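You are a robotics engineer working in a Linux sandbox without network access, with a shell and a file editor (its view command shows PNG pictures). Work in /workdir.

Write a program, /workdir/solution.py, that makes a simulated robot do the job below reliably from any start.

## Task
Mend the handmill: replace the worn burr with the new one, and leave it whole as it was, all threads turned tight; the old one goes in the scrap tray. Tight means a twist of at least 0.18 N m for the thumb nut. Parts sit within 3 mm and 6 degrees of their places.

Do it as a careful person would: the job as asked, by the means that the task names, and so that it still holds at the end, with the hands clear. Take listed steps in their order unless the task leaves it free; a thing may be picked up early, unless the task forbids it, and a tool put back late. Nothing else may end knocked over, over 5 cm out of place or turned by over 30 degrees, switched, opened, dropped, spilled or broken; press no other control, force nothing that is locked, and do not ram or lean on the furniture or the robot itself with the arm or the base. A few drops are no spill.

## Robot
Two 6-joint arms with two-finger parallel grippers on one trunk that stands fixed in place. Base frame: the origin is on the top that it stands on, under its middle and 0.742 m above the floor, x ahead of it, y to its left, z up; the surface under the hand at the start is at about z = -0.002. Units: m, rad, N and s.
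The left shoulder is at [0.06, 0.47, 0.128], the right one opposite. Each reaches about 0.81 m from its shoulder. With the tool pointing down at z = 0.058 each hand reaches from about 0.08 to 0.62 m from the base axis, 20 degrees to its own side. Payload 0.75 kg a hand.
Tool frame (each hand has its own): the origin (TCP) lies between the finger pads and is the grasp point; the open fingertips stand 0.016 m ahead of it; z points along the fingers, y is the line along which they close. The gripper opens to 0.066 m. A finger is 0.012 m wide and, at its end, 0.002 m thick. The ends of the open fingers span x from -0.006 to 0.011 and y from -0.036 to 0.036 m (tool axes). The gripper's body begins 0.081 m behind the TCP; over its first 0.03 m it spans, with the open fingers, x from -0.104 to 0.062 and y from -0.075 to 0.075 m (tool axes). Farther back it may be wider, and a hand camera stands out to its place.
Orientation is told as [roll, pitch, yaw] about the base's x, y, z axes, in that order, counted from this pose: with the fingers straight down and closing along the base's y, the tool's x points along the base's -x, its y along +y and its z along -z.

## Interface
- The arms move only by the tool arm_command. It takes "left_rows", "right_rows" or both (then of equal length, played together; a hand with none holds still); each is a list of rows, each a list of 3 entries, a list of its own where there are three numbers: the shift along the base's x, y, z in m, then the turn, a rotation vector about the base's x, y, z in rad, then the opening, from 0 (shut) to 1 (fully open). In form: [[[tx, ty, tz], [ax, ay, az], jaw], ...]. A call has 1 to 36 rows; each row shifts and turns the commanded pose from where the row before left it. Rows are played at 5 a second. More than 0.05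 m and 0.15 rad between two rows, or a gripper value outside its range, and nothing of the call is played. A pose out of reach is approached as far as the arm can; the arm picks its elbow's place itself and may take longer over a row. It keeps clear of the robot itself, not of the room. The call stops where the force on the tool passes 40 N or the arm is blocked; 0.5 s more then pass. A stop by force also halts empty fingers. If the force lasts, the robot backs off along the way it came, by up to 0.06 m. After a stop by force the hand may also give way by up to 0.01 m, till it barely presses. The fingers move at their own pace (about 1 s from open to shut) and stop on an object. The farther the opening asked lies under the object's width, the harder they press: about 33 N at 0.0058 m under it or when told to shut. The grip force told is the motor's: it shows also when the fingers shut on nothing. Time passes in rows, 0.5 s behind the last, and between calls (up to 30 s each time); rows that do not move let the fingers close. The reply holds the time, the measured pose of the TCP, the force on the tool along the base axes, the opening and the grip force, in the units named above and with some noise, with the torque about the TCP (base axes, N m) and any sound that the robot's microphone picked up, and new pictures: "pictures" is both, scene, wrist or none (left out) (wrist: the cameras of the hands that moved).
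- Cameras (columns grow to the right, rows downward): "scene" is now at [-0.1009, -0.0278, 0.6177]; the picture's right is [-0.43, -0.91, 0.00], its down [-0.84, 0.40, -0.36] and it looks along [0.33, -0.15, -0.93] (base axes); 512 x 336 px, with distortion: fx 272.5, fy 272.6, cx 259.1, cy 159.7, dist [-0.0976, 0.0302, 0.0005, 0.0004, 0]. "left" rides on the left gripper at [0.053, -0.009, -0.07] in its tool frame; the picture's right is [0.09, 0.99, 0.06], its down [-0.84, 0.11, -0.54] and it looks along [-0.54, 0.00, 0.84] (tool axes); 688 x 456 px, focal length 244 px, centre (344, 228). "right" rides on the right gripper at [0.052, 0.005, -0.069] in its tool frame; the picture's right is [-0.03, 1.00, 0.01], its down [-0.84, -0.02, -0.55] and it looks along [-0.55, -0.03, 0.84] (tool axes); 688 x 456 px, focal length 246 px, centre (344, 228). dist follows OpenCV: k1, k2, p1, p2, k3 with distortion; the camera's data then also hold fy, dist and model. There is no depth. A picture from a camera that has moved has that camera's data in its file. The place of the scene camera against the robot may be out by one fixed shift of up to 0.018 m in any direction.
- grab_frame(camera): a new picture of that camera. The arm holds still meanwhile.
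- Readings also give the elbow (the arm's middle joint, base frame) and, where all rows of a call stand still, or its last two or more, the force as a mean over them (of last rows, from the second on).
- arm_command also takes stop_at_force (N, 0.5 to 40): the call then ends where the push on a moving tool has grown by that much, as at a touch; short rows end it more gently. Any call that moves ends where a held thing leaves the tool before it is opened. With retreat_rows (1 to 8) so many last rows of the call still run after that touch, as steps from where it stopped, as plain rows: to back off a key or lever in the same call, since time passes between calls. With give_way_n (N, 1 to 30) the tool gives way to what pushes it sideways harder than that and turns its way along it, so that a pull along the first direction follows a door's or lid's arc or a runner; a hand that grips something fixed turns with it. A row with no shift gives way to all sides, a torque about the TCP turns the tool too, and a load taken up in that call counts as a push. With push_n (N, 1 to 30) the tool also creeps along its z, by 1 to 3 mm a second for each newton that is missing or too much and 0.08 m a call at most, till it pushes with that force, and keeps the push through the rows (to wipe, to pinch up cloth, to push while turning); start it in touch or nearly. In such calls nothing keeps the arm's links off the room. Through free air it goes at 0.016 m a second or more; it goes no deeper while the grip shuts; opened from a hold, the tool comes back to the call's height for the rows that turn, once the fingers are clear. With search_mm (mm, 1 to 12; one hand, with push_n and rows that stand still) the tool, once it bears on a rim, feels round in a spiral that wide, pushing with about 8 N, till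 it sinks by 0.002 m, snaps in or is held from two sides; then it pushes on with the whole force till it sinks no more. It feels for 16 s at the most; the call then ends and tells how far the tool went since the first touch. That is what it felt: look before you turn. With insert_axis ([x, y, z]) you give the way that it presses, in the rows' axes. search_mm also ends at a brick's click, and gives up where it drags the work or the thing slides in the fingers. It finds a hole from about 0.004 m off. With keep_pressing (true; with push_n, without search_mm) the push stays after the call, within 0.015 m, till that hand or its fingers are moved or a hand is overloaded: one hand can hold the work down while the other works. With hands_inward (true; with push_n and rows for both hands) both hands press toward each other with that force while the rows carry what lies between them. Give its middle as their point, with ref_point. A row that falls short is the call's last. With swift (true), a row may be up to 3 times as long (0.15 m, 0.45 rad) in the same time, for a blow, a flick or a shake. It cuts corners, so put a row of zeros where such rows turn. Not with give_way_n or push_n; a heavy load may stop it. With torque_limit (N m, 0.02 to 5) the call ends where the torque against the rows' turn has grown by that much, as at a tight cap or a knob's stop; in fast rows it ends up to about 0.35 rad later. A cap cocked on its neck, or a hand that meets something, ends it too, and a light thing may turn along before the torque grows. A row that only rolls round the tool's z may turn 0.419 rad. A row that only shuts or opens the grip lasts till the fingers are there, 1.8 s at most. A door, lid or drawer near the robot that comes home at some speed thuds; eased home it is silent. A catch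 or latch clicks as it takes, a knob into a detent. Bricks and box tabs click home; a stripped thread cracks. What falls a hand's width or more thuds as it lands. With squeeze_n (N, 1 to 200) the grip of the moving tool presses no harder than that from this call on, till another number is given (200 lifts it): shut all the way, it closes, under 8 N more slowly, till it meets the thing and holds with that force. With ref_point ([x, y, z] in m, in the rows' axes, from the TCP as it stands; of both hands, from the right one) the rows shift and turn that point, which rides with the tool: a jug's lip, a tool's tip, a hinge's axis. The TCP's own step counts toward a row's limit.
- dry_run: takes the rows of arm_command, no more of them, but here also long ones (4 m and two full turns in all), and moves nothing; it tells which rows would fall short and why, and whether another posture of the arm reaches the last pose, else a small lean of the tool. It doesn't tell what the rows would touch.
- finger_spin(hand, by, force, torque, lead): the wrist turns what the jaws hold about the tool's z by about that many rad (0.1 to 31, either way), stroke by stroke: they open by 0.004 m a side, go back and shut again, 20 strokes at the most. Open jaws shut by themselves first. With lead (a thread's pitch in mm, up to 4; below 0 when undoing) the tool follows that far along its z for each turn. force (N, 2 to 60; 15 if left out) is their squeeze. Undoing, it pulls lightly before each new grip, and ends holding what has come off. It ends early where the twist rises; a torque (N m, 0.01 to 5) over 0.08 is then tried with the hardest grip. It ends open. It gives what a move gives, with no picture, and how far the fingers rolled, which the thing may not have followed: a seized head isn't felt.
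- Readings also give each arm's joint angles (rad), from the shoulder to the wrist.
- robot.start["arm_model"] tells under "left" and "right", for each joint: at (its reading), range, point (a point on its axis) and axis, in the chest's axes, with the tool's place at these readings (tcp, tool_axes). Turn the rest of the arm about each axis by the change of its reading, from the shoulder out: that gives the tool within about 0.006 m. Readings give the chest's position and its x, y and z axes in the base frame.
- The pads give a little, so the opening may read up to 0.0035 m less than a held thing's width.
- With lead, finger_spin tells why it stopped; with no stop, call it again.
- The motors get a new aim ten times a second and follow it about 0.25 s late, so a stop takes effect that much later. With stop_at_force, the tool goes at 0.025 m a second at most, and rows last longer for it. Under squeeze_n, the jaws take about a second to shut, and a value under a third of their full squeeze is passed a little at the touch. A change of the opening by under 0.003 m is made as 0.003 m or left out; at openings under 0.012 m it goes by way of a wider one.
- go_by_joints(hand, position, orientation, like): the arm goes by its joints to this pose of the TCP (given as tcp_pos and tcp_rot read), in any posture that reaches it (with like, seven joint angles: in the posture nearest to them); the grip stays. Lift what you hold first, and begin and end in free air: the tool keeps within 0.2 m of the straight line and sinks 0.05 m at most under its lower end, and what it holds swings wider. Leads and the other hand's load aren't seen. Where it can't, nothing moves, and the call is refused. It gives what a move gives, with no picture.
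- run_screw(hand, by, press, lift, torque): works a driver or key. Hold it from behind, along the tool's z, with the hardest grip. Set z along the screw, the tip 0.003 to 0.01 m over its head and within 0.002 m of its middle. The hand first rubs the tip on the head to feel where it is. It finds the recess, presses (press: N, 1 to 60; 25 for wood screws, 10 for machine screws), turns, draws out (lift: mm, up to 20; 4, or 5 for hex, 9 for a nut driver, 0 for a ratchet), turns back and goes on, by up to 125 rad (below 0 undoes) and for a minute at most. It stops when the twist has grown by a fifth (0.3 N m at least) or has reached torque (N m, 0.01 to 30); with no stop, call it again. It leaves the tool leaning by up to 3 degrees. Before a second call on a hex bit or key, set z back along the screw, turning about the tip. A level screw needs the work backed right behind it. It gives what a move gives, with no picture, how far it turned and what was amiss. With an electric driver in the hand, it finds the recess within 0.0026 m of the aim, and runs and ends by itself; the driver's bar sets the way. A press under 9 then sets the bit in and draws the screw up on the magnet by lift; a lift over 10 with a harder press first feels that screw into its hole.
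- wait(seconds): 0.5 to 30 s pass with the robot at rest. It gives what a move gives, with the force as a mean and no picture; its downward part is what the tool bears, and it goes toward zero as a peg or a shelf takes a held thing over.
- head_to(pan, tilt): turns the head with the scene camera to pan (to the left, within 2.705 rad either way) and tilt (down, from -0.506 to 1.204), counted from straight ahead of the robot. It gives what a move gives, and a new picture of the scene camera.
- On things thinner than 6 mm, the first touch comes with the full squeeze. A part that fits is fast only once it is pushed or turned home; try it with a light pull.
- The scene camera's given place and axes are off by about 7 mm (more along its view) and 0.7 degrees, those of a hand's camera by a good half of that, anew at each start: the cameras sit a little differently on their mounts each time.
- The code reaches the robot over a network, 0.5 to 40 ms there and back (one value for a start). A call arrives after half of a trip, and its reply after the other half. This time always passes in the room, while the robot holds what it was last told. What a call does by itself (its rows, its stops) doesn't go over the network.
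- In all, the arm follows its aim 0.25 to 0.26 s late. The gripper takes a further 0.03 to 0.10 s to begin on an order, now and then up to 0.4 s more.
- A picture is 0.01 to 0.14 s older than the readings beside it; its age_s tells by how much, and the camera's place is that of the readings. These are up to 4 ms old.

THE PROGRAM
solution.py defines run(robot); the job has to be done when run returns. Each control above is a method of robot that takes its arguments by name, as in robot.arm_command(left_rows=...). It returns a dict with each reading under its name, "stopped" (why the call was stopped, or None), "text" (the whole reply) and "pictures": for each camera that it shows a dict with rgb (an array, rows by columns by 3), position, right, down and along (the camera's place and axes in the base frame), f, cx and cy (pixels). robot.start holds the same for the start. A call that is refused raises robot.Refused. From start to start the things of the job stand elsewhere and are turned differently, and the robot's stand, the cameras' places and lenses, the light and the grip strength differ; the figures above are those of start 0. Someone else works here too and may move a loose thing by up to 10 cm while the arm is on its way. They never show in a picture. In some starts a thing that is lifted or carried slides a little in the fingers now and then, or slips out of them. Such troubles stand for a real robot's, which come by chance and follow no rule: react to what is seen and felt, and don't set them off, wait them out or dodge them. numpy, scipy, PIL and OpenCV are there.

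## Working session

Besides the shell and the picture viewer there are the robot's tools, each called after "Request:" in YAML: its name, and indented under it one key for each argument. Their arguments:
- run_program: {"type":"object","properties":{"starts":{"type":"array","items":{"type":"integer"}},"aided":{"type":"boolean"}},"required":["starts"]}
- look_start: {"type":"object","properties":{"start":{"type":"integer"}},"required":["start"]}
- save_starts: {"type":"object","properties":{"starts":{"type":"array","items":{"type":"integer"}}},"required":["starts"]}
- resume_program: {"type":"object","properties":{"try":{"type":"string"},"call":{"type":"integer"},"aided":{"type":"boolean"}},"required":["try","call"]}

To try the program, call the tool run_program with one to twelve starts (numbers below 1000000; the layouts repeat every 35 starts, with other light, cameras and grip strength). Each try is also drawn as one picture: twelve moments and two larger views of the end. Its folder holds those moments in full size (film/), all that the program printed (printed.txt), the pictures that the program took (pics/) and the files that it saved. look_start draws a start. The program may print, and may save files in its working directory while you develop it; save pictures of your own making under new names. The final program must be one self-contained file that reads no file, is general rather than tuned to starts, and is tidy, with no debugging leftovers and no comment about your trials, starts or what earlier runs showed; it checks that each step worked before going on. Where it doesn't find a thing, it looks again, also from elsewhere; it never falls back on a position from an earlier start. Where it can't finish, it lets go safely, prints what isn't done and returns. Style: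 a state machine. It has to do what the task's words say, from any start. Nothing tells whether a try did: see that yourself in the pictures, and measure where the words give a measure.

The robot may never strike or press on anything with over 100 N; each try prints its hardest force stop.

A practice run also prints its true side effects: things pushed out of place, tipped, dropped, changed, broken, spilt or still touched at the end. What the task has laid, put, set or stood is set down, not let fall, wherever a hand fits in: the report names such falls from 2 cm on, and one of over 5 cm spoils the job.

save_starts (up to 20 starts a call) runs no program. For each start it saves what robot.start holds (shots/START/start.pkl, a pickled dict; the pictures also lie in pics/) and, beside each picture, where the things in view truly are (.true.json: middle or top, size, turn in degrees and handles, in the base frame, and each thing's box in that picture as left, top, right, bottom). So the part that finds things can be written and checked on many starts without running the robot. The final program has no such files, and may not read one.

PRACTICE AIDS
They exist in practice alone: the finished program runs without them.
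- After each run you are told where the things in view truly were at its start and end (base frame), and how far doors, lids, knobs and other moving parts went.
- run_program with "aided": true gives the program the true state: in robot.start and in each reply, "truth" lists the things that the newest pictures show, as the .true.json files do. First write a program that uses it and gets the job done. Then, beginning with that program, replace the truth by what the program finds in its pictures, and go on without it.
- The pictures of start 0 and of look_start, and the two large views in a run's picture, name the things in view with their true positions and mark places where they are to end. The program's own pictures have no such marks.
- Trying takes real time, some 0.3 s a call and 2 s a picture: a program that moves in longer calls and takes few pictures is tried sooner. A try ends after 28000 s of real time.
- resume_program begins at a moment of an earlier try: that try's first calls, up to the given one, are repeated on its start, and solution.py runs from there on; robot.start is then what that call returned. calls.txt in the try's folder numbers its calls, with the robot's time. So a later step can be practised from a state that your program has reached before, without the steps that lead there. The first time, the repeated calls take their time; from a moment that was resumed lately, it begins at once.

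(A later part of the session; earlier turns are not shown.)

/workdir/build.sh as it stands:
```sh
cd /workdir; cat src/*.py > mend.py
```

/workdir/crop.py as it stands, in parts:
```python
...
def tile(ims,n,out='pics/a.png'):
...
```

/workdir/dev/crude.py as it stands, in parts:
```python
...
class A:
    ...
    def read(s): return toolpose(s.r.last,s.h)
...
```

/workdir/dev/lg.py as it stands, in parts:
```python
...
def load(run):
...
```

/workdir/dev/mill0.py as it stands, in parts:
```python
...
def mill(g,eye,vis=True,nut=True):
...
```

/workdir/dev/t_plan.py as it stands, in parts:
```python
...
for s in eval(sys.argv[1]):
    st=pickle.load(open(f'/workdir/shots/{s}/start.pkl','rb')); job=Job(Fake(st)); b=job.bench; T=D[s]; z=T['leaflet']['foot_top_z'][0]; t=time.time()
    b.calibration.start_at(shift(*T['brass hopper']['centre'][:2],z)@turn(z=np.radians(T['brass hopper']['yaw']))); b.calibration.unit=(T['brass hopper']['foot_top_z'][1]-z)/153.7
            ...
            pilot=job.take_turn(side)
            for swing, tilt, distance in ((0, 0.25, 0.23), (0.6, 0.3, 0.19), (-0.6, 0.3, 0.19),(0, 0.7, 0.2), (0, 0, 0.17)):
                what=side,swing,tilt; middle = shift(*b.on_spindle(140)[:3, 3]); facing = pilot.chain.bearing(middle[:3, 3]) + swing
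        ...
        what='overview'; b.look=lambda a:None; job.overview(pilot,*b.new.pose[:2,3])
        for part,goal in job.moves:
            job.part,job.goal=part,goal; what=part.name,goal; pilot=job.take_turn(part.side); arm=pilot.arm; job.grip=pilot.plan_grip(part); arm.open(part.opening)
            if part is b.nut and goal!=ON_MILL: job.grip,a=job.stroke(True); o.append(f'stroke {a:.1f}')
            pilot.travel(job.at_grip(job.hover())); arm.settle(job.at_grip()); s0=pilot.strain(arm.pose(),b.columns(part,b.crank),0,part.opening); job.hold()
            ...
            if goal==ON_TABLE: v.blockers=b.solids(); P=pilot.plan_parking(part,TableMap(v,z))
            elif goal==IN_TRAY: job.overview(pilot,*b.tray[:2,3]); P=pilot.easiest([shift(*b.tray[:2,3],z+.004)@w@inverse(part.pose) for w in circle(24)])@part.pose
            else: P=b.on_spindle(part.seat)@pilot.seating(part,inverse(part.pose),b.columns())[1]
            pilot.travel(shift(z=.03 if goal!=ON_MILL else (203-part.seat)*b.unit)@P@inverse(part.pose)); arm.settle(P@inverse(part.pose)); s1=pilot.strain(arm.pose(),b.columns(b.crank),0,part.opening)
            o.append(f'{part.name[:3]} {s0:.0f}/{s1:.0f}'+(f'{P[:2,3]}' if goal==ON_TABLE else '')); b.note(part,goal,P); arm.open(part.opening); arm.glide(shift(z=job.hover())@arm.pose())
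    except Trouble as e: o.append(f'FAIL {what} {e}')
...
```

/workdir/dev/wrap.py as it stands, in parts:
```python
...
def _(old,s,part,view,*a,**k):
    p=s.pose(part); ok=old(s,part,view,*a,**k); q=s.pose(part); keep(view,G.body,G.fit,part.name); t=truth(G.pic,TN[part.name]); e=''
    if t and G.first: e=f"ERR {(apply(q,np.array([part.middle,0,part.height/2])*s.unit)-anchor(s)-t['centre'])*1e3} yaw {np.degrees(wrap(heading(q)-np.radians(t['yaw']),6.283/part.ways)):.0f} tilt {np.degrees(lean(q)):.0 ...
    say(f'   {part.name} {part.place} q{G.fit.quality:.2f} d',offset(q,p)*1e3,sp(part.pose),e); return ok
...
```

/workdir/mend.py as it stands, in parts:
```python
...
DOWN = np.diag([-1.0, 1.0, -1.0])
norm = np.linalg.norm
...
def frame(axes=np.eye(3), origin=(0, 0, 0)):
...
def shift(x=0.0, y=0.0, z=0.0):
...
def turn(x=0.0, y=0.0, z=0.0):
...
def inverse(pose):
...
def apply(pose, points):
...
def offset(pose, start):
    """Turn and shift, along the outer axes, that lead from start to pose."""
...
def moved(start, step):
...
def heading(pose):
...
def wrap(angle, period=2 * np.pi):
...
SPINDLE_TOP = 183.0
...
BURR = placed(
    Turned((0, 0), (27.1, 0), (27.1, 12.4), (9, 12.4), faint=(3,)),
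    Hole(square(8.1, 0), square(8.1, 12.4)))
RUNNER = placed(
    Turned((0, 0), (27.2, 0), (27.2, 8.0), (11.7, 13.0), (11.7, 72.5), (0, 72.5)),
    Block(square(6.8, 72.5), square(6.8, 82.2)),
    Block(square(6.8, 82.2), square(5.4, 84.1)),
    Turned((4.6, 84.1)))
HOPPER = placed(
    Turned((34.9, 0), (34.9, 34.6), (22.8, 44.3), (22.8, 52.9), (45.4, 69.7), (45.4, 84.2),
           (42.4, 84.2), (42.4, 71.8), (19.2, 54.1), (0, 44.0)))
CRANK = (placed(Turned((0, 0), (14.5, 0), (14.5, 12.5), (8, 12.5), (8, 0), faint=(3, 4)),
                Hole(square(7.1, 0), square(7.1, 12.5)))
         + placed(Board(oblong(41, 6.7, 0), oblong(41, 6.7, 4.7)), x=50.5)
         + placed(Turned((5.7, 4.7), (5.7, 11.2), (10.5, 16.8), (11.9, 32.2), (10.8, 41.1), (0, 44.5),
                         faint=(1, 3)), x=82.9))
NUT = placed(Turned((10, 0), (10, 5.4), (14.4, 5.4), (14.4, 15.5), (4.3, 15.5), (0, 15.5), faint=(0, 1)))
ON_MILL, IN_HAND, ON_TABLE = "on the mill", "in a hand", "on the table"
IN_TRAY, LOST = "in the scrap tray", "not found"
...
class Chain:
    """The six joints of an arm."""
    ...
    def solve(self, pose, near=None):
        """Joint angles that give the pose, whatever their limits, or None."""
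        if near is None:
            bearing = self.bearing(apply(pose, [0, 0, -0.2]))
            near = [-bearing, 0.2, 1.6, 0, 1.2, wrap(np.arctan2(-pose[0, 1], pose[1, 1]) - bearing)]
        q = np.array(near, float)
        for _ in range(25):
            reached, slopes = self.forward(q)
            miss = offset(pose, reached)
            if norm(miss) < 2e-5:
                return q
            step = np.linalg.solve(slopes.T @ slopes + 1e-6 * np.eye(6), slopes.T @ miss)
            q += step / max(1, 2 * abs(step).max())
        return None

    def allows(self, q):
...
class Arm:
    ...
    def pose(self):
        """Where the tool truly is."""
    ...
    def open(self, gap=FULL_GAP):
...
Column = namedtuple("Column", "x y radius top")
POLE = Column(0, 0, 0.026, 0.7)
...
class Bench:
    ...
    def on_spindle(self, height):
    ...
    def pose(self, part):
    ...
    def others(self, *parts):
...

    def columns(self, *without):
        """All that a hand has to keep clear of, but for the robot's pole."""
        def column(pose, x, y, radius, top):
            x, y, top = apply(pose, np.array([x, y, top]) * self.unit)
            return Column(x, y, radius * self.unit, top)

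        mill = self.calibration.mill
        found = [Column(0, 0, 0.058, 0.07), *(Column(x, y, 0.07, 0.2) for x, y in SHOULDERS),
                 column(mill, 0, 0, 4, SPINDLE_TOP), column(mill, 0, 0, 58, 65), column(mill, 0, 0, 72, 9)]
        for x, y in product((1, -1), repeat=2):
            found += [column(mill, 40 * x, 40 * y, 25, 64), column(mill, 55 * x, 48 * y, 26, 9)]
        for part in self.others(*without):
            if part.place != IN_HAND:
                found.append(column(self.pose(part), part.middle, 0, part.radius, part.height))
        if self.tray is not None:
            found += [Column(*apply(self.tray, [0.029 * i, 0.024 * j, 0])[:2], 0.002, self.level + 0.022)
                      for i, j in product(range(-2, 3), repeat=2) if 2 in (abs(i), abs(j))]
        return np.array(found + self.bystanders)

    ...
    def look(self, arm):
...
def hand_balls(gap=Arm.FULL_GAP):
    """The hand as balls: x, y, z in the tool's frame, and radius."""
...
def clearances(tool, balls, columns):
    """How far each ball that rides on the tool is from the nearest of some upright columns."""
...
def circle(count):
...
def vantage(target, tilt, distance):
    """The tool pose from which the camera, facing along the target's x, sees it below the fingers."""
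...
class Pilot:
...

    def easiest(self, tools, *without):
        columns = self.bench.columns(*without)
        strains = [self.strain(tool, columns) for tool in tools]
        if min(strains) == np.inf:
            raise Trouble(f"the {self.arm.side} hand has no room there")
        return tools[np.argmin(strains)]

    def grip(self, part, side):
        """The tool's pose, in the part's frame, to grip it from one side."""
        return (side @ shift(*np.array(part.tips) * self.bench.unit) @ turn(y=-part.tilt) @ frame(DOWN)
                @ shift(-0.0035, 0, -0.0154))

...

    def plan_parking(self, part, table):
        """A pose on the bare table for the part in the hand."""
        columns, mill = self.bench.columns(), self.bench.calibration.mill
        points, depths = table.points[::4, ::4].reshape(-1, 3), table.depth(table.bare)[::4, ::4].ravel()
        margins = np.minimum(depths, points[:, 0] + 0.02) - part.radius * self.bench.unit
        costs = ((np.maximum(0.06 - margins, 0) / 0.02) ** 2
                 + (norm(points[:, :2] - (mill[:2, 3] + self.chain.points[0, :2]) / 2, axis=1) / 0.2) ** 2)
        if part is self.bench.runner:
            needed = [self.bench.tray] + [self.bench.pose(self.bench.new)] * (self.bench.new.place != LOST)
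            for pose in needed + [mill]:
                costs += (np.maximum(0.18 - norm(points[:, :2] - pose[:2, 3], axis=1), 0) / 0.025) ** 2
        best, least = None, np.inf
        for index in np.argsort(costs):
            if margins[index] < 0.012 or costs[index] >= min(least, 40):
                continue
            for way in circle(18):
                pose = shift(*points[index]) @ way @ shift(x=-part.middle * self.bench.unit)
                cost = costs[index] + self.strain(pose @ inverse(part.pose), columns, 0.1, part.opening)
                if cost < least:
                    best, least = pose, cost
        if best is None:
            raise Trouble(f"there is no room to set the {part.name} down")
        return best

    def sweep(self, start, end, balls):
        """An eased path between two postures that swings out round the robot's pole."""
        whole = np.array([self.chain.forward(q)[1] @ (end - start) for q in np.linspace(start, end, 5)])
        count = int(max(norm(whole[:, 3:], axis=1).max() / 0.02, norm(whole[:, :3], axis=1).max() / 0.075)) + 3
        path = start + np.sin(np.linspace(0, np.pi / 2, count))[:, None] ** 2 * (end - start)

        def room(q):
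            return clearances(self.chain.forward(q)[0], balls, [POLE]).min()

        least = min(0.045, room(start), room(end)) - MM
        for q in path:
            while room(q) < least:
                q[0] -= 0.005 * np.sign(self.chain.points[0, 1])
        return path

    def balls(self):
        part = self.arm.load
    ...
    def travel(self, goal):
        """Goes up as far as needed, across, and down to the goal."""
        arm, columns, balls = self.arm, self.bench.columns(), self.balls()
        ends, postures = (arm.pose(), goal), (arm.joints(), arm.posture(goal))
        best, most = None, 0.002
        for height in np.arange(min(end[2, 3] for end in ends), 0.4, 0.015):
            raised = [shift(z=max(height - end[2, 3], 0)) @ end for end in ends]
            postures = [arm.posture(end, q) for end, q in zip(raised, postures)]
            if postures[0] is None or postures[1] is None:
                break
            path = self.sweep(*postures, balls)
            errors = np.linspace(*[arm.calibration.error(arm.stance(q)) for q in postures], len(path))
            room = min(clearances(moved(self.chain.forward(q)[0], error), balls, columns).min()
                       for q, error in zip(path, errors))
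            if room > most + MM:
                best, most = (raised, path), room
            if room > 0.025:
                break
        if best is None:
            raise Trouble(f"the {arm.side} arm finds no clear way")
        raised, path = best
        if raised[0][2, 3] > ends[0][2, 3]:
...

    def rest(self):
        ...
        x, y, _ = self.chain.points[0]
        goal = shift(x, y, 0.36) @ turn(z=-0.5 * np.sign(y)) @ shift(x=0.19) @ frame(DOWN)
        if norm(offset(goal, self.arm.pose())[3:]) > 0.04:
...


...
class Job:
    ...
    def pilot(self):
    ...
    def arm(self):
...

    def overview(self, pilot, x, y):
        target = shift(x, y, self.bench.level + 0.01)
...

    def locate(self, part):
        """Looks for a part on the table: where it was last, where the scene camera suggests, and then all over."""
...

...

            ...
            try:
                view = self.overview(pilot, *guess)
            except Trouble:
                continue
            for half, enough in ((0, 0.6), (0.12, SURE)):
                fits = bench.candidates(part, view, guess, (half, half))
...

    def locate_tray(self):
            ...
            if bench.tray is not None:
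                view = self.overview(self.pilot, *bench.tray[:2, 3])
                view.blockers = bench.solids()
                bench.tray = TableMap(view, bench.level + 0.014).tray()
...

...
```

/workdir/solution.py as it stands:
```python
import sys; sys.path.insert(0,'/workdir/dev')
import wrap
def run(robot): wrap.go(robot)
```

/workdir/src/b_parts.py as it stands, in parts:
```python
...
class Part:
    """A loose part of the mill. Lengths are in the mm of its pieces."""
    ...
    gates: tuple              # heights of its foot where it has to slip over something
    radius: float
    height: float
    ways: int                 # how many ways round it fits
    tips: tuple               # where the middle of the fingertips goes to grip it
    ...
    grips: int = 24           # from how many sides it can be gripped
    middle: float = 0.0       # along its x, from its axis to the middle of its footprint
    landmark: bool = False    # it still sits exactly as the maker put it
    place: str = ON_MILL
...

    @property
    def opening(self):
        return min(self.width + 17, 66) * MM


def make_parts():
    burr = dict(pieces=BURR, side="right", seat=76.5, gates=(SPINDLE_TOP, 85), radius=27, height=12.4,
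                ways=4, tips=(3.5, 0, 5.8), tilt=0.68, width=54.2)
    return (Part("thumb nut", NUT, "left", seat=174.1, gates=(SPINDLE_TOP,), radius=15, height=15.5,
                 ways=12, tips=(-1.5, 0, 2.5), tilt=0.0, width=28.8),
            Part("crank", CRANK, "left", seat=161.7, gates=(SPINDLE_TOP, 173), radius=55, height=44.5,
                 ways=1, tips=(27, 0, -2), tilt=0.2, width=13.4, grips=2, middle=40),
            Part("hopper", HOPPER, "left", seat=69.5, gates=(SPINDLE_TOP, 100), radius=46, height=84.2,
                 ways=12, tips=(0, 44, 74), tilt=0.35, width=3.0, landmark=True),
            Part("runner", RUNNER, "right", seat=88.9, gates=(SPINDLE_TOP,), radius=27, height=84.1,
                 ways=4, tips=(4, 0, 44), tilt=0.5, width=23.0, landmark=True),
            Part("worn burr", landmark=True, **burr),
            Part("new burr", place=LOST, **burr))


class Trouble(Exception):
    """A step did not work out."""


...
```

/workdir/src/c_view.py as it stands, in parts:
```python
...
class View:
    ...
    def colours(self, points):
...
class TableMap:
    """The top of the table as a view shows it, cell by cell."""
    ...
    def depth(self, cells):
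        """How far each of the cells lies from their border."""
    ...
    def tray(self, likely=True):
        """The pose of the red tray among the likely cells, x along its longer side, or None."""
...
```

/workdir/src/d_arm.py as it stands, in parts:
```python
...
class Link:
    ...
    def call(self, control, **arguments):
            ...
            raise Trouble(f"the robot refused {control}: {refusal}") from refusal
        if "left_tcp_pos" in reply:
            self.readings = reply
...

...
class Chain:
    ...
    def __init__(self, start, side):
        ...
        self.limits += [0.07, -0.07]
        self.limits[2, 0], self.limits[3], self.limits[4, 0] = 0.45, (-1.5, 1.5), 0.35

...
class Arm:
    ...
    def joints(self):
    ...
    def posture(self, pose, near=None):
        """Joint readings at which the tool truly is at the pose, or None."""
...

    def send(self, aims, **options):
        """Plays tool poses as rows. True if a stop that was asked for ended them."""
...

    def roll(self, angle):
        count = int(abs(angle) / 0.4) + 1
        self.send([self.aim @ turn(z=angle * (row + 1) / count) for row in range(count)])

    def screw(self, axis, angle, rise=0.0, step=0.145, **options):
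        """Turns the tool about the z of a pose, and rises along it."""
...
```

```bash
cd /workdir && export OMP_NUM_THREADS=1 OPENBLAS_NUM_THREADS=1; cat > ed.py <<'E'
def sub(f,a,b):
    p='/workdir/src/'+[x for x in __import__('os').listdir('/workdir/src') if x.startswith(f)][0] if '/' not in f else '/workdir/'+f
    s=open(p).read(); assert s.count(a)==1,(s.count(a),a); open(p,'w').write(s.replace(a,b))
def between(f,a,z,b):
    p='/workdir/src/'+[x for x in __import__('os').listdir('/workdir/src') if x.startswith(f)][0] if '/' not in f else '/workdir/'+f
    s=open(p).read(); assert s.count(a)==1,(s.count(a),a); i=s.index(a); j=s.index(z,i+1); open(p,'w').write(s[:i]+b+s[j:])
E
python3 - <<'E'
from ed import *
sub('d','''            near = [-bearing, 0.2, 1.6, 0, 1.2, wrap(np.arctan2(-pose[0, 1], pose[1, 1]) - bearing)]
''','''            roll, sense = wrap(bearing - np.arctan2(-pose[0, 1], pose[1, 1])), self.axes[0, 2]
            near = [sense * bearing, 0.2, 1.6, 0, 1.2, sense * roll]
''')
sub('e','q[0] -= 0.005 * np.sign(self.chain.points[0, 1])','q[0] -= 0.005')
E
sh build.sh; python3 - <<'E'
import pickle
from mend import *
st=pickle.load(open('shots/0/start.pkl','rb')); c=Chain(st,'right')
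for tilt in (0,.2,.35,.5,.68,.9):
    o=[]
    for r in (.1,.15,.2,.25,.3,.4,.45,.5,.52,.55,.58,.6):
        zs=[z for z in np.arange(0,.5,.01) if c.allows(c.solve(shift(.06,-.47+r,z)@turn(z=np.pi/2)@turn(y=-tilt)@frame(DOWN)))]
        o.append(f'{r}:'+(f'{min(zs):.2f}-{max(zs):.2f}' if zs else '-'))
    print(tilt,*o)
E
python3 dev/t_plan.py 'range(0,35,2)' > /tmp/a & python3 dev/t_plan.py 'range(1,35,2)' > /tmp/b; wait; sort -n /tmp/a /tmp/b
```

```text
0 0.1:0.00-0.35 0.15:0.00-0.37 0.2:0.00-0.38 0.25:0.00-0.39 0.3:0.00-0.38 0.4:0.00-0.35 0.45:0.00-0.32 0.5:0.00-0.26 0.52:0.00-0.22 0.55:0.00-0.17 0.58:0.00-0.08 0.6:-
0.2 0.1:0.01-0.40 0.15:0.00-0.42 0.2:0.00-0.43 0.25:0.00-0.44 0.3:0.00-0.44 0.4:0.00-0.40 0.45:0.00-0.37 0.5:0.00-0.31 0.52:0.00-0.29 0.55:0.00-0.24 0.58:0.00-0.19 0.6:0.00-0.14
0.35 0.1:0.03-0.44 0.15:0.00-0.46 0.2:0.02-0.47 0.25:0.02-0.48 0.3:0.02-0.47 0.4:0.00-0.44 0.45:0.00-0.40 0.5:0.00-0.35 0.52:0.00-0.33 0.55:0.00-0.29 0.58:0.00-0.25 0.6:0.00-0.22
0.5 0.1:0.05-0.48 0.15:0.03-0.49 0.2:0.04-0.49 0.25:0.06-0.49 0.3:0.06-0.49 0.4:0.06-0.47 0.45:0.04-0.43 0.5:0.01-0.39 0.52:0.00-0.37 0.55:0.00-0.34 0.58:0.00-0.30 0.6:0.00-0.27
0.68 0.1:- 0.15:0.07-0.49 0.2:0.07-0.49 0.25:0.10-0.49 0.3:0.12-0.49 0.4:0.13-0.49 0.45:0.12-0.47 0.5:0.11-0.44 0.52:0.10-0.42 0.55:0.08-0.39 0.58:0.06-0.36 0.6:0.04-0.34
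0.9 0.1:- 0.15:- 0.2:0.10-0.49 0.25:0.15-0.49 0.3:0.19-0.49 0.4:0.22-0.49 0.45:0.22-0.49 0.5:0.21-0.49 0.52:0.21-0.48 0.55:0.20-0.45 0.58:0.19-0.43 0.6:0.18-0.40
0 FAIL ('thumb nut', 'on the table') there is no way to grip the thumb nut rows 274 t1
1 FAIL ('thumb nut', 'on the table') there is no way to grip the thumb nut rows 265 t1
2 FAIL ('right', -0.6, 0.3) the right hand has no room there rows 151 t1
3 FAIL ('thumb nut', 'on the table') there is no way to grip the thumb nut rows 262 t1
4 FAIL ('left', 0.6, 0.3) the left hand has no room there rows 42 t1
5 FAIL ('thumb nut', 'on the table') there is no way to grip the thumb nut rows 276 t1
6 FAIL ('right', -0.6, 0.3) the right hand has no room there rows 151 t1
7 FAIL ('thumb nut', 'on the table') there is no way to grip the thumb nut rows 276 t1
8 FAIL ('thumb nut', 'on the table') there is no way to grip the thumb nut rows 260 t1
9 FAIL ('thumb nut', 'on the table') there is no way to grip the thumb nut rows 274 t1
10 FAIL ('right', 0, 0) the right hand has no room there rows 208 t1
11 FAIL ('thumb nut', 'on the table') there is no way to grip the thumb nut rows 254 t1
12 FAIL ('thumb nut', 'on the table') there is no way to grip the thumb nut rows 266 t1
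13 FAIL ('right', -0.6, 0.3) the right hand has no room there rows 164 t1
14 FAIL ('thumb nut', 'on the table') there is no way to grip the thumb nut rows 258 t1
15 FAIL ('thumb nut', 'on the table') there is no way to grip the thumb nut rows 278 t1
16 FAIL survey the right arm finds no clear way rows 18 t1
17 FAIL ('thumb nut', 'on the table') there is no way to grip the thumb nut rows 276 t1
18 FAIL ('thumb nut', 'on the table') there is no way to grip the thumb nut rows 291 t1
19 FAIL ('right', -0.6, 0.3) the right hand has no room there rows 157 t1
20 FAIL ('right', -0.6, 0.3) the right hand has no room there rows 144 t1
21 FAIL ('thumb nut', 'on the table') there is no way to grip the thumb nut rows 271 t1
22 FAIL ('thumb nut', 'on the table') there is no way to grip the thumb nut rows 270 t1
23 FAIL ('thumb nut', 'on the table') there is no way to grip the thumb nut rows 270 t1
24 FAIL ('right', -0.6, 0.3) the right hand has no room there rows 153 t1
25 FAIL ('right', -0.6, 0.3) the right hand has no room there rows 156 t1
26 FAIL survey the left arm finds no clear way rows 0 t0
27 FAIL ('thumb nut', 'on the table') there is no way to grip the thumb nut rows 259 t1
28 FAIL survey the right arm finds no clear way rows 9 t1
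29 FAIL survey the left arm finds no clear way rows 0 t1
30 FAIL ('thumb nut', 'on the table') there is no way to grip the thumb nut rows 283 t1
31 FAIL ('thumb nut', 'on the table') there is no way to grip the thumb nut rows 291 t1
32 FAIL survey the left arm finds no clear way rows 0 t1
33 FAIL survey the right arm finds no clear way rows 9 t1
34 FAIL ('right', 0, 0) the right hand has no room there rows 200 t1
```

```bash
cd /workdir && export OMP_NUM_THREADS=1 OPENBLAS_NUM_THREADS=1; python3 - <<'E'
import pickle,numpy as np
for s in (16,26,28,29,32,33,1):
    st=pickle.load(open(f'shots/{s}/start.pkl','rb')); print(s,st['left_tcp_pos'],st['left_joint angles'],st['right_tcp_pos'],st['right_joint angles'])
from ed import *
sub('d','self.limits[2, 0], self.limits[3], self.limits[4, 0] = 0.45, (-1.5, 1.5), 0.35','self.limits[2, 0], self.limits[3], self.limits[4, 0] = 0.45, (-1.6, 1.6), 0.25')
between('e','''        for part in self.others(*without):
            if part.place != IN_HAND''','        if self.tray is not None','''        found += [column(self.pose(part), at[0], 0, *np.max(piece.corners, axis=0))
                  for part in self.others(*without) if part.place != IN_HAND
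                  for piece, at in part.pieces if isinstance(piece, Turned)]
''')
between('e','    def easiest(','    def grip(','''    def easiest(self, *choices):
        """The easiest tool pose of several lists, of which the earlier are preferred."""
        columns = self.bench.columns()
        strain, tool = min(((self.strain(tool, columns, 0.02) + 3 * rank, tool)
                            for rank, tools in enumerate(choices) for tool in tools), key=lambda pair: pair[0])
        if strain == np.inf:
            raise Trouble(f"the {self.arm.side} hand has no room there")
        return tool

    def face_mill(self, swing, tilt, distance):
        """Goes to look at the mill, from about that far round as seen from the shoulder."""
        middle = shift(*self.bench.on_spindle(140)[:3, 3])
        bearing = self.chain.bearing(middle[:3, 3])
        self.travel(self.easiest(*([vantage(middle @ turn(z=bearing + swing + side * aside), tilt + more, distance)
                                    for side in (1, -1) for more in (0, aside / 2)] for aside in (0, 0.3, 0.6, 0.9))))

    def face_table(self, x, y):
        """Goes to look down at a place on the table."""
        target = shift(x, y, self.bench.level + 0.01)
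        self.travel(self.easiest(*([vantage(target @ way, 0.1, distance) for way in circle(12)]
                                   for distance in (0.2, 0.25, 0.32))))

''')
between('f','            for swing, tilt, distance in','                seen += ','''            for aspect in (0, 0.3, 0.25), (0.6, 0.25, 0.21), (-0.6, 0.25, 0.21), (0, 0.7, 0.2), (0, 0.05, 0.2):
                pilot.face_mill(*aspect)
''')
between('f','    def overview(','    def locate(','')
sub('f','''                view = self.overview(pilot, *guess)
            except Trouble:
                continue
''','''                pilot.face_table(*guess)
            except Trouble:
                continue
            view = bench.look(pilot.arm)
''')
sub('f','''                view = self.overview(self.pilot, *bench.tray[:2, 3])
''','''                self.pilot.face_table(*bench.tray[:2, 3])
                view = bench.look(self.arm)
''')
between('dev/t_plan.py','            for swing, tilt','        for part,goal','''            for what in (0, 0.3, 0.25), (0.6, 0.25, 0.21), (-0.6, 0.25, 0.21), (0, 0.7, 0.2), (0, 0.05, 0.2): pilot.face_mill(*what)
        what='overview'; pilot.face_table(*b.new.pose[:2,3])
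''')
sub('dev/t_plan.py','job.overview(pilot,*b.tray[:2,3])','pilot.face_table(*b.tray[:2,3])')
E
```

```text
16 [0.2624, 0.1221, 0.3261] [1.044, 0.253, 0.0, 0.899, 0.002, 2.011, 1.037] [0.2754, -0.0874, 0.3265] [1.058, 0.463, 0.0, 0.562, 0.0, 2.138, 1.051]
26 [0.2752, 0.0902, 0.333] [1.054, 0.476, 0.0, 0.511, 0.003, 2.176, 1.051] [0.3017, -0.1852, 0.3332] [0.867, 0.14, 0.0, 1.033, -0.002, 1.988, 0.864]
28 [0.3003, 0.4711, 0.3236] [-0.005, -0.333, 0.0, 1.59, 0.002, 1.902, -0.007] [0.2535, -0.1401, 0.3704] [1.04, 0.276, 0.0, 0.695, 0.0, 2.192, 1.035]
29 [0.2738, 0.0956, 0.3339] [1.052, 0.438, 0.0, 0.574, 0.0, 2.152, 1.049] [0.2556, -0.1349, 0.3337] [1.042, 0.204, 0.0, 0.941, 0.002, 2.019, 1.035]
32 [0.2706, 0.104, 0.3458] [1.049, 0.429, 0.0, 0.543, 0.0, 2.192, 1.045] [0.2998, -0.1879, 0.3469] [0.866, 0.152, 0.0, 0.967, 0.002, 2.044, 0.86]
33 [0.3005, 0.4691, 0.3513] [0.005, -0.298, 0.0, 1.463, -0.002, 1.997, 0.002] [0.2605, -0.1257, 0.3575] [1.044, 0.321, 0.0, 0.672, 0.0, 2.169, 1.038]
1 [0.2994, 0.4707, 0.3243] [-0.002, -0.333, 0.0, 1.588, -0.002, 1.906, -0.007] [0.3291, -0.3535, 0.3309] [0.408, -0.152, 0.0, 1.395, 0.0, 1.92, 0.405]
```

```bash
cd /workdir && export OMP_NUM_THREADS=1 OPENBLAS_NUM_THREADS=1; python3 - <<'E'
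from ed import *
between('e','        best, most = None, 0.002','            path = self.sweep','''        best, most = None, 0.002
        for height in np.arange(min(end[2, 3] for end in ends), 0.4, 0.015):
            raised = [shift(z=max(height - end[2, 3], 0)) @ end for end in ends]
            postures = [arm.posture(high, q) if height > end[2, 3] else q
                        for end, high, q in zip(ends, raised, postures)]
            if postures[0] is None or postures[1] is None:
                break
''')
sub('e','shift(x, y, 0.36)','shift(x, y, 0.35)')
E
sh build.sh
python3 dev/t_plan.py 'range(0,35,2)' > /tmp/a & python3 dev/t_plan.py 'range(1,35,2)' > /tmp/b; wait; sort -n /tmp/a /tmp/b
```

```text
0 stroke 5.6 thu 8/0[0.13 0.25] cra 8/0[0.23 0.31] hop inf/0[0.06 0.17] run 7/1[ 0.24 -0.31] wor 8/12 new 1/13 run 1/7 hop 0/inf cra 0/inf thu 1/10 rows 1889 t14
1 stroke 4.3 thu 13/0[0.1  0.23] cra 8/0[0.16 0.21] hop inf/0[0.06 0.15] run 8/1[ 0.1  -0.23] wor 8/14 new 1/14 run 1/7 hop 0/inf cra 0/inf thu 0/10 rows 1798 t11
3 stroke 5.6 thu 8/0[0.11 0.26] cra 9/1[ 0.12 -0.1 ] hop inf/0[0.06 0.2 ] run 7/1[ 0.27 -0.36] wor 8/12 new 2/14 run 1/7 hop 0/inf cra 1/inf thu 1/9 rows 1844 t12
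5 stroke 5.6 thu 8/0[0.13 0.26] cra 8/0[0.23 0.27] hop inf/0[0.06 0.18] run 7/0[ 0.34 -0.15] wor 8/12 new 1/14 run 0/6 hop 0/inf cra 0/inf thu 0/9 rows 1780 t13
7 stroke 5.6 thu 8/0[0.13 0.25] cra 8/0[0.2  0.25] hop inf/0[0.06 0.17] run 7/0[ 0.35 -0.15] wor 8/16 new 2/14 run 0/6 hop 0/inf cra 0/inf thu 1/10 rows 1802 t13Traceback (most recent call last):
  File "/workdir/dev/t_plan.py", line 32, in <module>
    elif goal==IN_TRAY: pilot.face_table(*b.tray[:2,3]); P=pilot.easiest([shift(*b.tray[:2,3],z+.004)@w@inverse(part.pose) for w in circle(24)])@part.pose
                        ~~~~~~~~~~~~~~~~^^^^^^^^^^^^^^^
  File "/workdir/mend.py", line 1091, in face_table
    self.travel(self.easiest(*([vantage(target @ way, 0.1, distance) for way in circle(12)]
    ~~~~~~~~~~~^^^^^^^^^^^^^^^^^^^^^^^^^^^^^^^^^^^^^^^^^^^^^^^^^^^^^^^^^^^^^^^^^^^^^^^^^^^^
                               for distance in (0.2, 0.25, 0.32))))
                               ^^^^^^^^^^^^^^^^^^^^^^^^^^^^^^^^^^^^
  File "/workdir/mend.py", line 1189, in travel
    arm.drive(path)
    ~~~~~~~~~^^^^^^
  File "/workdir/mend.py", line 792, in drive
    self.send([self.chain.forward(q)[0] for q in aims])
    ~~~~~~~~~^^^^^^^^^^^^^^^^^^^^^^^^^^^^^^^^^^^^^^^^^^
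  File "/workdir/mend.py", line 777, in send
    reply = self.link.call("arm_command", **{f"{self.side}_rows": rows}, **options)
  File "/workdir/mend.py", line 587, in call
    reply = getattr(self.robot, control)(**arguments)
  File "/workdir/dev/t_plan.py", line 12, in arm_command
    assert norm(d)<.05 and norm(w)<.15,(d,w); s.rows+=1
           ^^^^^^^^^^^^^^^^^^^^^^^^^^^
AssertionError: ([-0.04290615507809179, -0.0265502751604966, -0.00826604156801905], [-0.02217011834735509, -0.02928844688401186, 0.08839986534383898])
Traceback (most recent call last):
  File "/workdir/dev/t_plan.py", line 29, in <module>
    pilot.travel(job.at_grip(job.hover())); arm.settle(job.at_grip()); s0=pilot.strain(arm.pose(),b.columns(part,b.crank),0,part.opening); job.hold()
    ~~~~~~~~~~~~^^^^^^^^^^^^^^^^^^^^^^^^^^
  File "/workdir/mend.py", line 1189, in travel
    arm.drive(path)
    ~~~~~~~~~^^^^^^
  File "/workdir/mend.py", line 792, in drive
    self.send([self.chain.forward(q)[0] for q in aims])
    ~~~~~~~~~^^^^^^^^^^^^^^^^^^^^^^^^^^^^^^^^^^^^^^^^^^
  File "/workdir/mend.py", line 777, in send
    reply = self.link.call("arm_command", **{f"{self.side}_rows": rows}, **options)
  File "/workdir/mend.py", line 587, in call
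    reply = getattr(self.robot, control)(**arguments)
  File "/workdir/dev/t_plan.py", line 12, in arm_command
    assert norm(d)<.05 and norm(w)<.15,(d,w); s.rows+=1
           ^^^^^^^^^^^^^^^^^^^^^^^^^^^
AssertionError: ([-0.037792054043361153, -0.0044908668047729805, 6.699812019228535e-05], [-0.0008324933280502912, -0.0015942733152647822, 0.1924723223504474])
```

```bash
cd /workdir && export OMP_NUM_THREADS=1 OPENBLAS_NUM_THREADS=1; python3 - <<'E'
from ed import *
between('d','    def send(self','            reply = self.link','''    def send(self, poses, swing=0.148, **options):
        """Plays tool poses as rows that turn by swing at most. True if a stop that was asked for ended them."""
        aims = []
        for start, end in zip([self.aim] + poses, poses):
            whole = offset(end, start)
            count = int(max(norm(whole[:3]) / swing, norm(whole[3:]) / 0.04)) + 1
            aims += [moved(start, whole * (row + 1) / count) for row in range(count)]
        for first in range(0, len(aims), 36):
            batch = aims[first:first + 36]
            steps = [offset(end, start) for start, end in zip([self.aim] + batch, batch)]
            rows = [[step[3:].tolist(), step[:3].tolist(), float(self.jaw)] for step in steps]
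''')
between('d','    def roll(self','    def screw','''    def roll(self, angle):
        self.send([self.aim @ turn(z=angle / 2), self.aim @ turn(z=angle)], swing=0.405)

''')
sub('e','(np.maximum(0.06 - margins, 0) / 0.02) ** 2','np.maximum((0.035 - margins) / 0.008, (margins - 0.035) / 0.03) ** 2')
sub('e','''        if part is self.bench.runner:''','''        costs += 10 * ((points[:, 1] - mill[1, 3]) * self.chain.points[0, 1] < 0)
        if part is self.bench.runner:''')
sub('dev/t_plan.py',"s0=pilot.strain(arm.pose(),b.columns(part,b.crank),0,part.opening)","s0=(arm.joints()[3:]*10).astype(int)")
sub('dev/t_plan.py',"s1=pilot.strain(arm.pose(),b.columns(b.crank),0,part.opening)","s1=(arm.joints()[3:]*10).astype(int)")
sub('dev/t_plan.py',"{s0:.0f}/{s1:.0f}'","{s0 if 'burr' in part.name else ''}{s1 if 'burr' in part.name else ''}'")
E
sh build.sh
python3 dev/t_plan.py 'range(0,35,2)' > /tmp/a & python3 dev/t_plan.py 'range(1,35,2)' > /tmp/b; wait; sort -n /tmp/a /tmp/b | sed 's/run  hop  cra  thu//'
```

```text
0 stroke 5.6 thu [0.18 0.31] cra [0.11 0.27] hop [0.22 0.22] run [ 0.34 -0.15] wor [-5  4  8][-5 10 26] new [  2  14 -27][-6  4  9]   rows 1878 t11
1 stroke 4.3 thu [0.03 0.23] cra [0.12 0.24] hop [0.06 0.14] run [ 0.05 -0.23] wor [ 6  4 -9][  3  15 -26] new [-4 14 26][  7  10 -17]   rows 1815 t11
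2 stroke 3.6 thu [0.03 0.28] cra [0.17 0.31] hop [0.11 0.25] run [ 0.29 -0.04] wor [  7  12 -16][  6  10 -25] new [  5  13 -25][  7  12 -16]   rows 1614 t9
3 stroke 5.6 thu [0.03 0.26] cra [0.12 0.27] hop [0.05 0.18] run [ 0.05 -0.12] wor [ 5  4 -8][  5  10 -26] new [-4 13 25][ 5  4 -8]   rows 1803 t11
4 stroke 5.6 thu [0.08 0.22] cra [0.17 0.25] hop [0.13 0.14] run [ 0.05 -0.23] wor [  7   4 -10][  3  12 -27] new [  9   8 -21][  5  16 -22]   rows 1759 t11
5 stroke 5.6 thu [0.16 0.31] cra [0.12 0.25] hop [0.22 0.25] run [ 0.32 -0.14] wor [ 3  4 -5][  4  11 -27] new [  3  14 -26][-5  4  8]   rows 1777 t11
6 stroke 5.6 thu [0.03 0.28] cra [0.12 0.3 ] hop [0.48 0.1 ] run [ 0.05 -0.12] wor [ 3  4 -5][  2  15 -28] new [-4 11 27][ 4  4 -5]   rows 1842 t10
7 stroke 5.6 thu [0.13 0.3 ] cra [0.17 0.25] hop [0.08 0.22] run [ 0.37 -0.12] wor [-6  4  9][-5 10 26] new [  2  15 -28][-6  4  9]   rows 1785 t10
8 stroke 5.6 thu [0.05 0.26] cra [0.14 0.26] hop [0.06 0.17] run [ 0.05 -0.12] wor [ 5  4 -8][  5  11 -26] new [-3 14 27][  6  17 -21]   rows 1874 t11
9 stroke 5.6 thu [0.18 0.31] cra [0.09 0.29] hop [0.22 0.23] run [ 0.37 -0.1 ] wor [-4  4  6][-3 14 27] new [-6 11 26][-4  4  6]   rows 1778 t11
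10 stroke 5.6 thu [0.14 0.3 ] cra [0.21 0.31] hop [0.08 0.23] run [ 0.27 -0.28] wor [ 1  4 -1][-6 13 22] new [  6  11 -24][ 1  4 -1]   rows 1875 t11
11 stroke 5.6 thu [0.16 0.31] cra [0.09 0.27] hop [0.21 0.23] run [ 0.05 -0.18] wor [ 5  4 -7][  4  11 -27] new [  5  13 -23][ 5  4 -8]   rows 1738 t11
12 stroke 5.6 thu [0.13 0.3 ] cra [0.19 0.27] hop [0.08 0.22] run [ 0.1  -0.09] wor [-4  4  6][  4  15 -25] new [-5 11 26][ 5  4 -8]   rows 1809 t11
13 stroke 5.6 thu [0.03 0.26] cra [0.12 0.27] hop [0.22 0.28] run [ 0.21 -0.33] wor [ 4  4 -6][  5  11 -26] new [  8   9 -19][ 4  4 -6]   rows 1742 t10
14 stroke 5.6 thu [0.03 0.25] cra [0.14 0.31] hop [0.1  0.18] run [ 0.11 -0.3 ] wor [ 5  4 -7][-2 13 28] new [  9   9 -21][  7  13 -17]   rows 1816 t11
15 stroke 5.6 thu [0.03 0.26] cra [0.12 0.3 ] hop [0.22 0.31] run [ 0.05 -0.23] FAIL ('worn burr', 'in the scrap tray') there is no way to grip the worn burr rows 838 t6
16 stroke 5.6 thu [0.16 0.3 ] cra [0.07 0.27] hop [0.24 0.25] run [ 0.38 -0.18] wor [-4  4  6][  4  11 -27] new [  7  11 -22][ 5  5 -7]   rows 1768 t11
17 stroke 5.6 thu [0.03 0.28] cra [0.12 0.3 ] hop [0.26 0.31] run [ 0.29 -0.07] wor [ 2  4 -3][-4 11 26] new [-4 13 26][ 2  3 -3]   rows 1694 t10
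18 stroke 5.6 thu [0.13 0.3 ] cra [0.19 0.27] hop [0.06 0.23] run [ 0.08 -0.1 ] wor [ 3  4 -5][  5  11 -26] new [  6  15 -21][ 4  3 -5]   rows 1771 t10
19 stroke 3.8 thu [0.03 0.28] cra [0.12 0.3 ] hop [0.45 0.09] run [ 0.1  -0.09] wor [  6  14 -17][-4 12 27] new [-4 15 26][  7  14 -17]   rows 1753 t10
20 stroke 5.6 thu [0.03 0.28] cra [0.12 0.3 ] hop [0.51 0.09] run [ 0.05 -0.15] wor [  6   6 -10][  3  13 -27] new [-3 12 28][  7  13 -16]   rows 1832 t13
21 stroke 5.6 thu [0.03 0.26] cra [0.12 0.25] hop [0.22 0.25] run [ 0.06 -0.12] wor [ 5  4 -7][  5  12 -24] new [  4  12 -27][ 5  4 -8]   rows 1702 t11
22 stroke 5.6 thu [0.14 0.3 ] cra [0.07 0.26] hop [0.22 0.23] run [ 0.08 -0.1 ] wor [-3  4  5][  4  16 -24] new [-6 11 24][-4  4  5]   rows 1837 t12
23 stroke 5.6 thu [0.14 0.31] cra [0.2  0.28] hop [0.1  0.23] run [ 0.34 -0.06] wor [ 5  5 -8][  5  11 -26] new [ 10   7 -20][ 5  5 -8]   rows 1687 t10
24 stroke 5.6 thu [0.06 0.26] cra [0.14 0.29] hop [0.13 0.2 ] run [ 0.05 -0.12] wor [ 3  4 -5][-4 11 27] new [-2 15 27][ 4  3 -5]   rows 1770 t11
25 stroke 5.6 thu [0.03 0.26] cra [0.14 0.27] hop [0.26 0.5 ] run [ 0.29 -0.1 ] wor [ 6  5 -9][  4  11 -27] new [  5  12 -25][ 6  4 -9]   rows 1779 t12
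26 stroke 5.6 thu [0.13 0.3 ] cra [0.19 0.27] hop [0.06 0.23] run [ 0.05 -0.23] wor [ 3  4 -4][  3  12 -27] new [  8   9 -20][  7  12 -16]   rows 1749 t11
27 stroke 5.6 thu [0.13 0.3 ] cra [0.2  0.28] hop [0.08 0.22] run [ 0.05 -0.12] wor [-3  4  5][  5  11 -27] new [  6  12 -23][-3  4  4]   rows 1793 t11
28 stroke 3.7 thu [0.08 0.26] cra [ 0.36 -0.02] hop [0.16 0.25] run [ 0.18 -0.3 ] wor [  6  14 -17][ 12   5 -19] new [-3 12 28][  7   9 -14]   rows 1743 t12
29 stroke 5.6 thu [0.13 0.3 ] cra [0.19 0.27] hop [0.08 0.22] run [ 0.08 -0.1 ] wor [-4  4  6][-3 12 28] new [  8   9 -18][-4  4  6]   rows 1810 t12
30 stroke 5.6 thu [0.1  0.28] cra [0.16 0.25] hop [0.08 0.18] run [ 0.06 -0.1 ] wor [-6  4  9][  5  10 -26] new [-5 12 24][-7  4 10]   rows 1781 t11
31 stroke 5.6 thu [0.16 0.31] cra [0.07 0.29] hop [0.22 0.25] run [ 0.05 -0.18] wor [-2  4  4][-5 11 26] new [  6  12 -22][ 6  5 -9]   rows 1884 t12
32 stroke 5.6 thu [0.1 0.3] cra [0.19 0.32] hop [0.05 0.23] run [ 0.22 -0.3 ] wor [  7   7 -12][-5 11 26] new [  4  15 -25][  7   7 -12]   rows 1791 t11
33 stroke 5.6 thu [0.03 0.26] cra [0.12 0.3 ] hop [0.24 0.31] run [ 0.35 -0.07] wor [ 3  4 -4][-7 10 24] new [  8  10 -22][ 3  4 -4]   rows 1747 t10
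34 stroke 5.6 thu [0.08 0.26] cra [0.16 0.29] hop [0.13 0.2 ] run [ 0.08 -0.1 ] wor [ 3  4 -5][-5 10 26] new [  4  13 -26][ 4  4 -5]   rows 1818 t11
```

```bash
cd /workdir && export OMP_NUM_THREADS=1 OPENBLAS_NUM_THREADS=1; python3 - <<'E'
import sys; sys.argv=['',"[15]"]
exec(open('dev/t_plan.py').read())
print(b.calibration.mill[:3,3],b.unit)
for side in circle(24):
    T=b.pose(part)@pilot.grip(part,side); B=hand_balls()
    print(round(np.degrees(heading(b.pose(part)@side))),pilot.chain.solve(T),pilot.chain.solve(shift(z=.135)@T),(clearances(T,B,b.columns(part))*1e3).astype(int),int(clearances(T,B,[POLE]).min()*1e3))
print(sorted((round(float(np.hypot(d['brass hopper']['centre'][0]-.06,d['brass hopper']['centre'][1]+.47)),3),i,d['brass hopper']['centre'][:2]) for i,d in enumerate(D))[-10:])
E
cat runs/011_start1/solution.py | head -40; tail -20 runs/011_start1/printed.txt | cut -c1-250
```

```text
15 stroke 5.6 thu [0.03 0.26] cra [0.12 0.3 ] hop [0.22 0.31] run [ 0.05 -0.23] FAIL ('worn burr', 'in the scrap tray') there is no way to grip the worn burr rows 838 t6
[ 0.16  0.07 -0.  ] 0.001040988939492518
-84 None None [18 31 47 18 31 52 46 23 44 95] 109
-69 None None [18 31 52 18 31 52 42 23 44 95] 91
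-54 None None [18 31 52 18 31 52 38 23 44 95] 71
-39 None None [18 31 52 18 31 52 37 23 44 95] 56
-24 None None [18 31 52 18 22 43 38 23 44 95] 47
-9 [ 1.61  0.86  0.8  -0.66  1.62  1.78] None [18 31 52 18 10 26 42 23 44 95] 29
6 [ 1.62  0.7   1.1  -0.7   1.36  1.67] [ 1.62  0.7   0.64 -0.69  1.71  1.38] [18 31 52 18  1  9 36 23 44 95] -1
21 [ 1.6   0.58  1.32 -0.72  1.11  1.52] [ 1.6   0.51  0.97 -0.64  1.44  1.25] [18 31 52 18  2 -4 31 23 42 95] -20
36 [ 1.57  0.48  1.48 -0.72  0.88  1.33] [ 1.57  0.39  1.17 -0.58  1.2   1.05] [18 31 52 18  9 -7 31 23 29 84] -12
51 [ 1.52  0.41  1.61 -0.65  0.66  1.06] [ 1.52  0.3   1.31 -0.45  1.01  0.77] [18 31 52 18  4  0 14 23 18 75] 14
66 [ 1.45  0.36  1.68 -0.41  0.48  0.61] [ 1.45  0.24  1.39 -0.25  0.87  0.4 ] [ 18  31  37  18   8 -13   3  23  12  70] 46
81 [ 1.37  0.35  1.7   0.06  0.42 -0.09] [ 1.37  0.23  1.41  0.03  0.83 -0.06] [ 18  31  20  18  18 -10   2  23  11  70] 51
96 [ 1.3   0.37  1.67  0.49  0.52 -0.74] [ 1.3   0.25  1.37  0.3   0.89 -0.49] [18 25  4 18 29 -3  7 23  9 66] 63
111 [ 1.23  0.42  1.58  0.68  0.71 -1.13] [ 1.23  0.31  1.28  0.49  1.05 -0.85] [18 13 -7 18 31 14 -1 23  5 63] 82
126 [ 1.18  0.5   1.45  0.73  0.93 -1.38] [ 1.18  0.41  1.13  0.6   1.26 -1.1 ] [18  3 -5 18 31 33 -9 23  7 64] 102
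141 [ 1.16  0.6   1.27  0.72  1.17 -1.56] [ 1.16  0.55  0.9   0.65  1.5  -1.29] [18  1 -4 18 31 52  2 23 13 68] 115
156 [ 1.15  0.73  1.04  0.69  1.42 -1.7 ] [ 1.15  0.77  0.52  0.7   1.79 -1.39] [ 18   9 -14  18  31  52  21  23  24  76] 125
171 [ 1.16  0.91  0.71  0.66  1.69 -1.8 ] None [ 18   4 -10  18  31  46  42  23  38  89] 133
-174 None None [18  6  1 18 31 46 46 23 44 69] 141
-159 None None [18 16 20 18 31 52 32 23 38 46] 141
-144 None None [18 26 39 18 31 52 22 23 31 34] 141
-129 None None [18 31 52 18 31 52 22 23 35 37] 137
-114 None None [18 31 50 18 31 52 37 23 44 56] 129
-99 None None [18 31 46 18 31 52 42 23 44 82] 121
[(0.551, 32, [0.145, 0.074]), (0.552, 17, [0.152, 0.074]), (0.552, 20, [0.136, 0.077]), (0.554, 15, [0.163, 0.074]), (0.555, 2, [0.122, 0.082]), (0.555, 19, [0.126, 0.081]), (0.557, 6, [0.138, 0.082]), (0.558, 31, [0.175, 0.076]), (0.567, 16, [0.186, 0.083]), (0.582, 10, [0.195, 0.096])]
import sys; sys.path.insert(0,'/workdir/dev')
from crude import *
def run(robot):
    robot,L,R=arms(robot)
    L.K=Kin(robot.start,'left'); R.K=Kin(robot.start,'right')
    L.go([0.15,0.25,0.35],orient(-1.25))
    R.go([0.3,-0.1,0.33],orient(1.0,0.6)); R.go([0.33,-0.02,0.26],orient(1.0,0.6))
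    for A in (R,L):
        if A is L:
            R.go([0.3,-0.3,0.33],orient(0.6,0.2)); L.go([0.17,0.06,0.26],orient(-1.3))
        q0=A.K.ik(A.cmd,A.q()); qm0=A.K.ik(A.read(),A.q()); rows=[]
        for d in list(range(0,-31,-5))+list(range(-27,16,3))+list(range(12,-31,-3)):
            A.send(A.K.fk(q0+d*1e-3)[0],step=0.0015); qm=A.K.ik(A.read(),A.q()); rows.append(np.r_[d,(qm-q0)*1e3])
        np.save(A.h,rows)
```

```bash
cd /workdir && export OMP_NUM_THREADS=1 OPENBLAS_NUM_THREADS=1; python3 - <<'E'
from ed import *
between('e','    def plan_parking(','    def sweep(','''    def plan_parking(self, part, table):
        """A pose on the bare table for the part in the hand that leaves room for the larger ones to come."""
        points, depths = table.points[::2, ::2], table.depth(table.bare)[::2, ::2]
        depths = np.minimum(depths, points[..., 0] + 0.025)
        for later in self.bench.hopper, self.bench.crank:
            if later.place == ON_MILL and later.side == part.side:
                pose = self.best_place(later, self.grip(later, frame()), points, depths)
                for x, y, radius, _ in self.bench.footprint(later, pose):
                    depths = np.minimum(depths, norm(points[..., :2] - [x, y], axis=2) - radius)
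        return self.best_place(part, inverse(part.pose), points, depths)

    def best_place(self, part, grip, points, depths):
        """The best pose for a part on a grid of points, each so far from all that is in the way."""
        def misfit(margin):
            return np.where(margin < 0.01, np.inf, np.maximum((0.032 - margin) / 0.008, (margin - 0.032) / 0.04) ** 2)

        bench, shoulder = self.bench, self.chain.points[0, :2]
        columns, mill, places = bench.columns(), bench.calibration.mill, points[..., :2]
        costs = (norm(places - (mill[:2, 3] + shoulder) / 2, axis=2) / 0.2) ** 2
        costs[(norm(places - shoulder, axis=2) > 0.47) | (abs(places[..., 1]) > 0.37)] = np.inf
        if part is bench.runner:
            for pose in mill, bench.tray, bench.pose(bench.new), frame():
                costs += (np.maximum(0.19 - norm(places - pose[:2, 3], axis=2), 0) / 0.025) ** 2
        hopes = costs + misfit(np.minimum(depths - bench.footprint(part, frame())[0].radius, 0.032))
        best, least = None, 60
        for index in zip(*np.unravel_index(np.argsort(hopes, axis=None), hopes.shape)):
            for way in circle(18) if hopes[index] < least - 0.5 else ():
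                pose = shift(*points[index]) @ way
                margin = min(depths[abs(places[:, 0, 0] - x).argmin(), abs(places[0, :, 1] - y).argmin()] - radius
                             for x, y, radius, _ in bench.footprint(part, pose))
                cost = costs[index] + misfit(margin)
                if cost < least:
                    cost += self.strain(pose @ grip, columns, 0.1, part.opening)
                if cost < least:
                    best, least = pose, cost
        if best is None:
            raise Trouble(f"there is no room to set the {part.name} down")
        return best

''')
between('e','        found += [column(self.pose(part), at[0]','        if self.tray is not None','''        for part in self.others(*without):
            found += self.footprint(part, self.pose(part)) if part.place != IN_HAND else []
''')
sub('e','''    def columns(self, *without):''','''    def footprint(self, part, pose):
        """An upright part as columns."""
        return [Column(*apply(pose, [x, 0, 0])[:2], radius, pose[2, 3] + top)
                for x, radius, top in np.array(part.bulk) * self.unit]

    def columns(self, *without):''')
between('b','    radius: float','    ways: int','''    bulk: tuple               # upright columns that it fills: x, radius and top
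''')
between('b','    middle: float','    landmark: bool','')
between('b','def make_parts','class Trouble','''def make_parts():
    burr = dict(pieces=BURR, side="right", seat=76.5, gates=(SPINDLE_TOP, 85), bulk=((0, 27, 12.4),),
                ways=4, tips=(3.5, 0, 5.8), tilt=0.68, width=54.2)
    return (Part("thumb nut", NUT, "left", seat=174.1, gates=(SPINDLE_TOP,), bulk=((0, 14.4, 15.5),),
                 ways=12, tips=(-1.5, 0, 2.5), tilt=0.0, width=28.8),
            Part("crank", CRANK, "left", seat=161.7, gates=(SPINDLE_TOP, 173),
                 bulk=((0, 14.5, 12.5), (40, 14.5, 5), (83, 12, 44.5)),
                 ways=1, tips=(27, 0, -2), tilt=0.2, width=13.4, grips=2),
            Part("hopper", HOPPER, "left", seat=69.5, gates=(SPINDLE_TOP, 100), bulk=((0, 45.4, 84.2),),
                 ways=12, tips=(0, 44, 74), tilt=0.35, width=3.0, landmark=True),
            Part("runner", RUNNER, "right", seat=88.9, gates=(SPINDLE_TOP,), bulk=((0, 27, 13), (0, 12, 84.1)),
                 ways=4, tips=(4, 0, 44), tilt=0.5, width=23.0, landmark=True),
            Part("worn burr", landmark=True, **burr),
            Part("new burr", place=LOST, **burr))


''')
sub('b','''    @property
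    def opening''','''    @property
    def height(self):
        return self.bulk[-1][2]

    @property
    def opening''')
sub('dev/wrap.py','part.middle',"40*(part.name=='crank')")
sub('dev/t_plan.py',"            if part is b.nut and goal!=ON_MILL","""            if part is b.new:
                m=TableMap(v,z); im=cv2.resize(v.colours(m.points)[...,::-1].astype(np.uint8),None,fx=1,fy=1)
                for x,y,r,top in b.columns(): cv2.circle(im,(int((y+.52)/.004),int((x+.08)/.004)),int(r/.004),(255,0,0) if top<.1 else (0,0,255))
                cv2.imwrite(f'/tmp/plan{s}.png',im[::-1,::-1])
            if part is b.nut and goal!=ON_MILL""")
E
sh build.sh
python3 dev/t_plan.py 'range(0,35,2)' > /tmp/a & python3 dev/t_plan.py 'range(1,35,2)' > /tmp/b; wait; sort -n /tmp/a /tmp/b | grep -o 'FAIL.*\|t[0-9]*$' | tr '\n' ' '; python3 -c "
import cv2,os; from crop import tile
tile([cv2.imread(f'/tmp/plan{s}.png') for s in range(35) if os.path.exists(f'/tmp/plan{s}.png')],6)"
```

```text
t13 t16 t12 t13 t16 t13 t13 t13 t12 t13 t13 t11 t11 t13 t15 FAIL ('worn burr', 'in the scrap tray') there is no way to grip the worn burr rows 851 t9 t13 t11 t14 t11 t14 t12 t16 t15 t12 t11 t12 t13 t15 t17 t15 t12 t13 t12 t12 
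```

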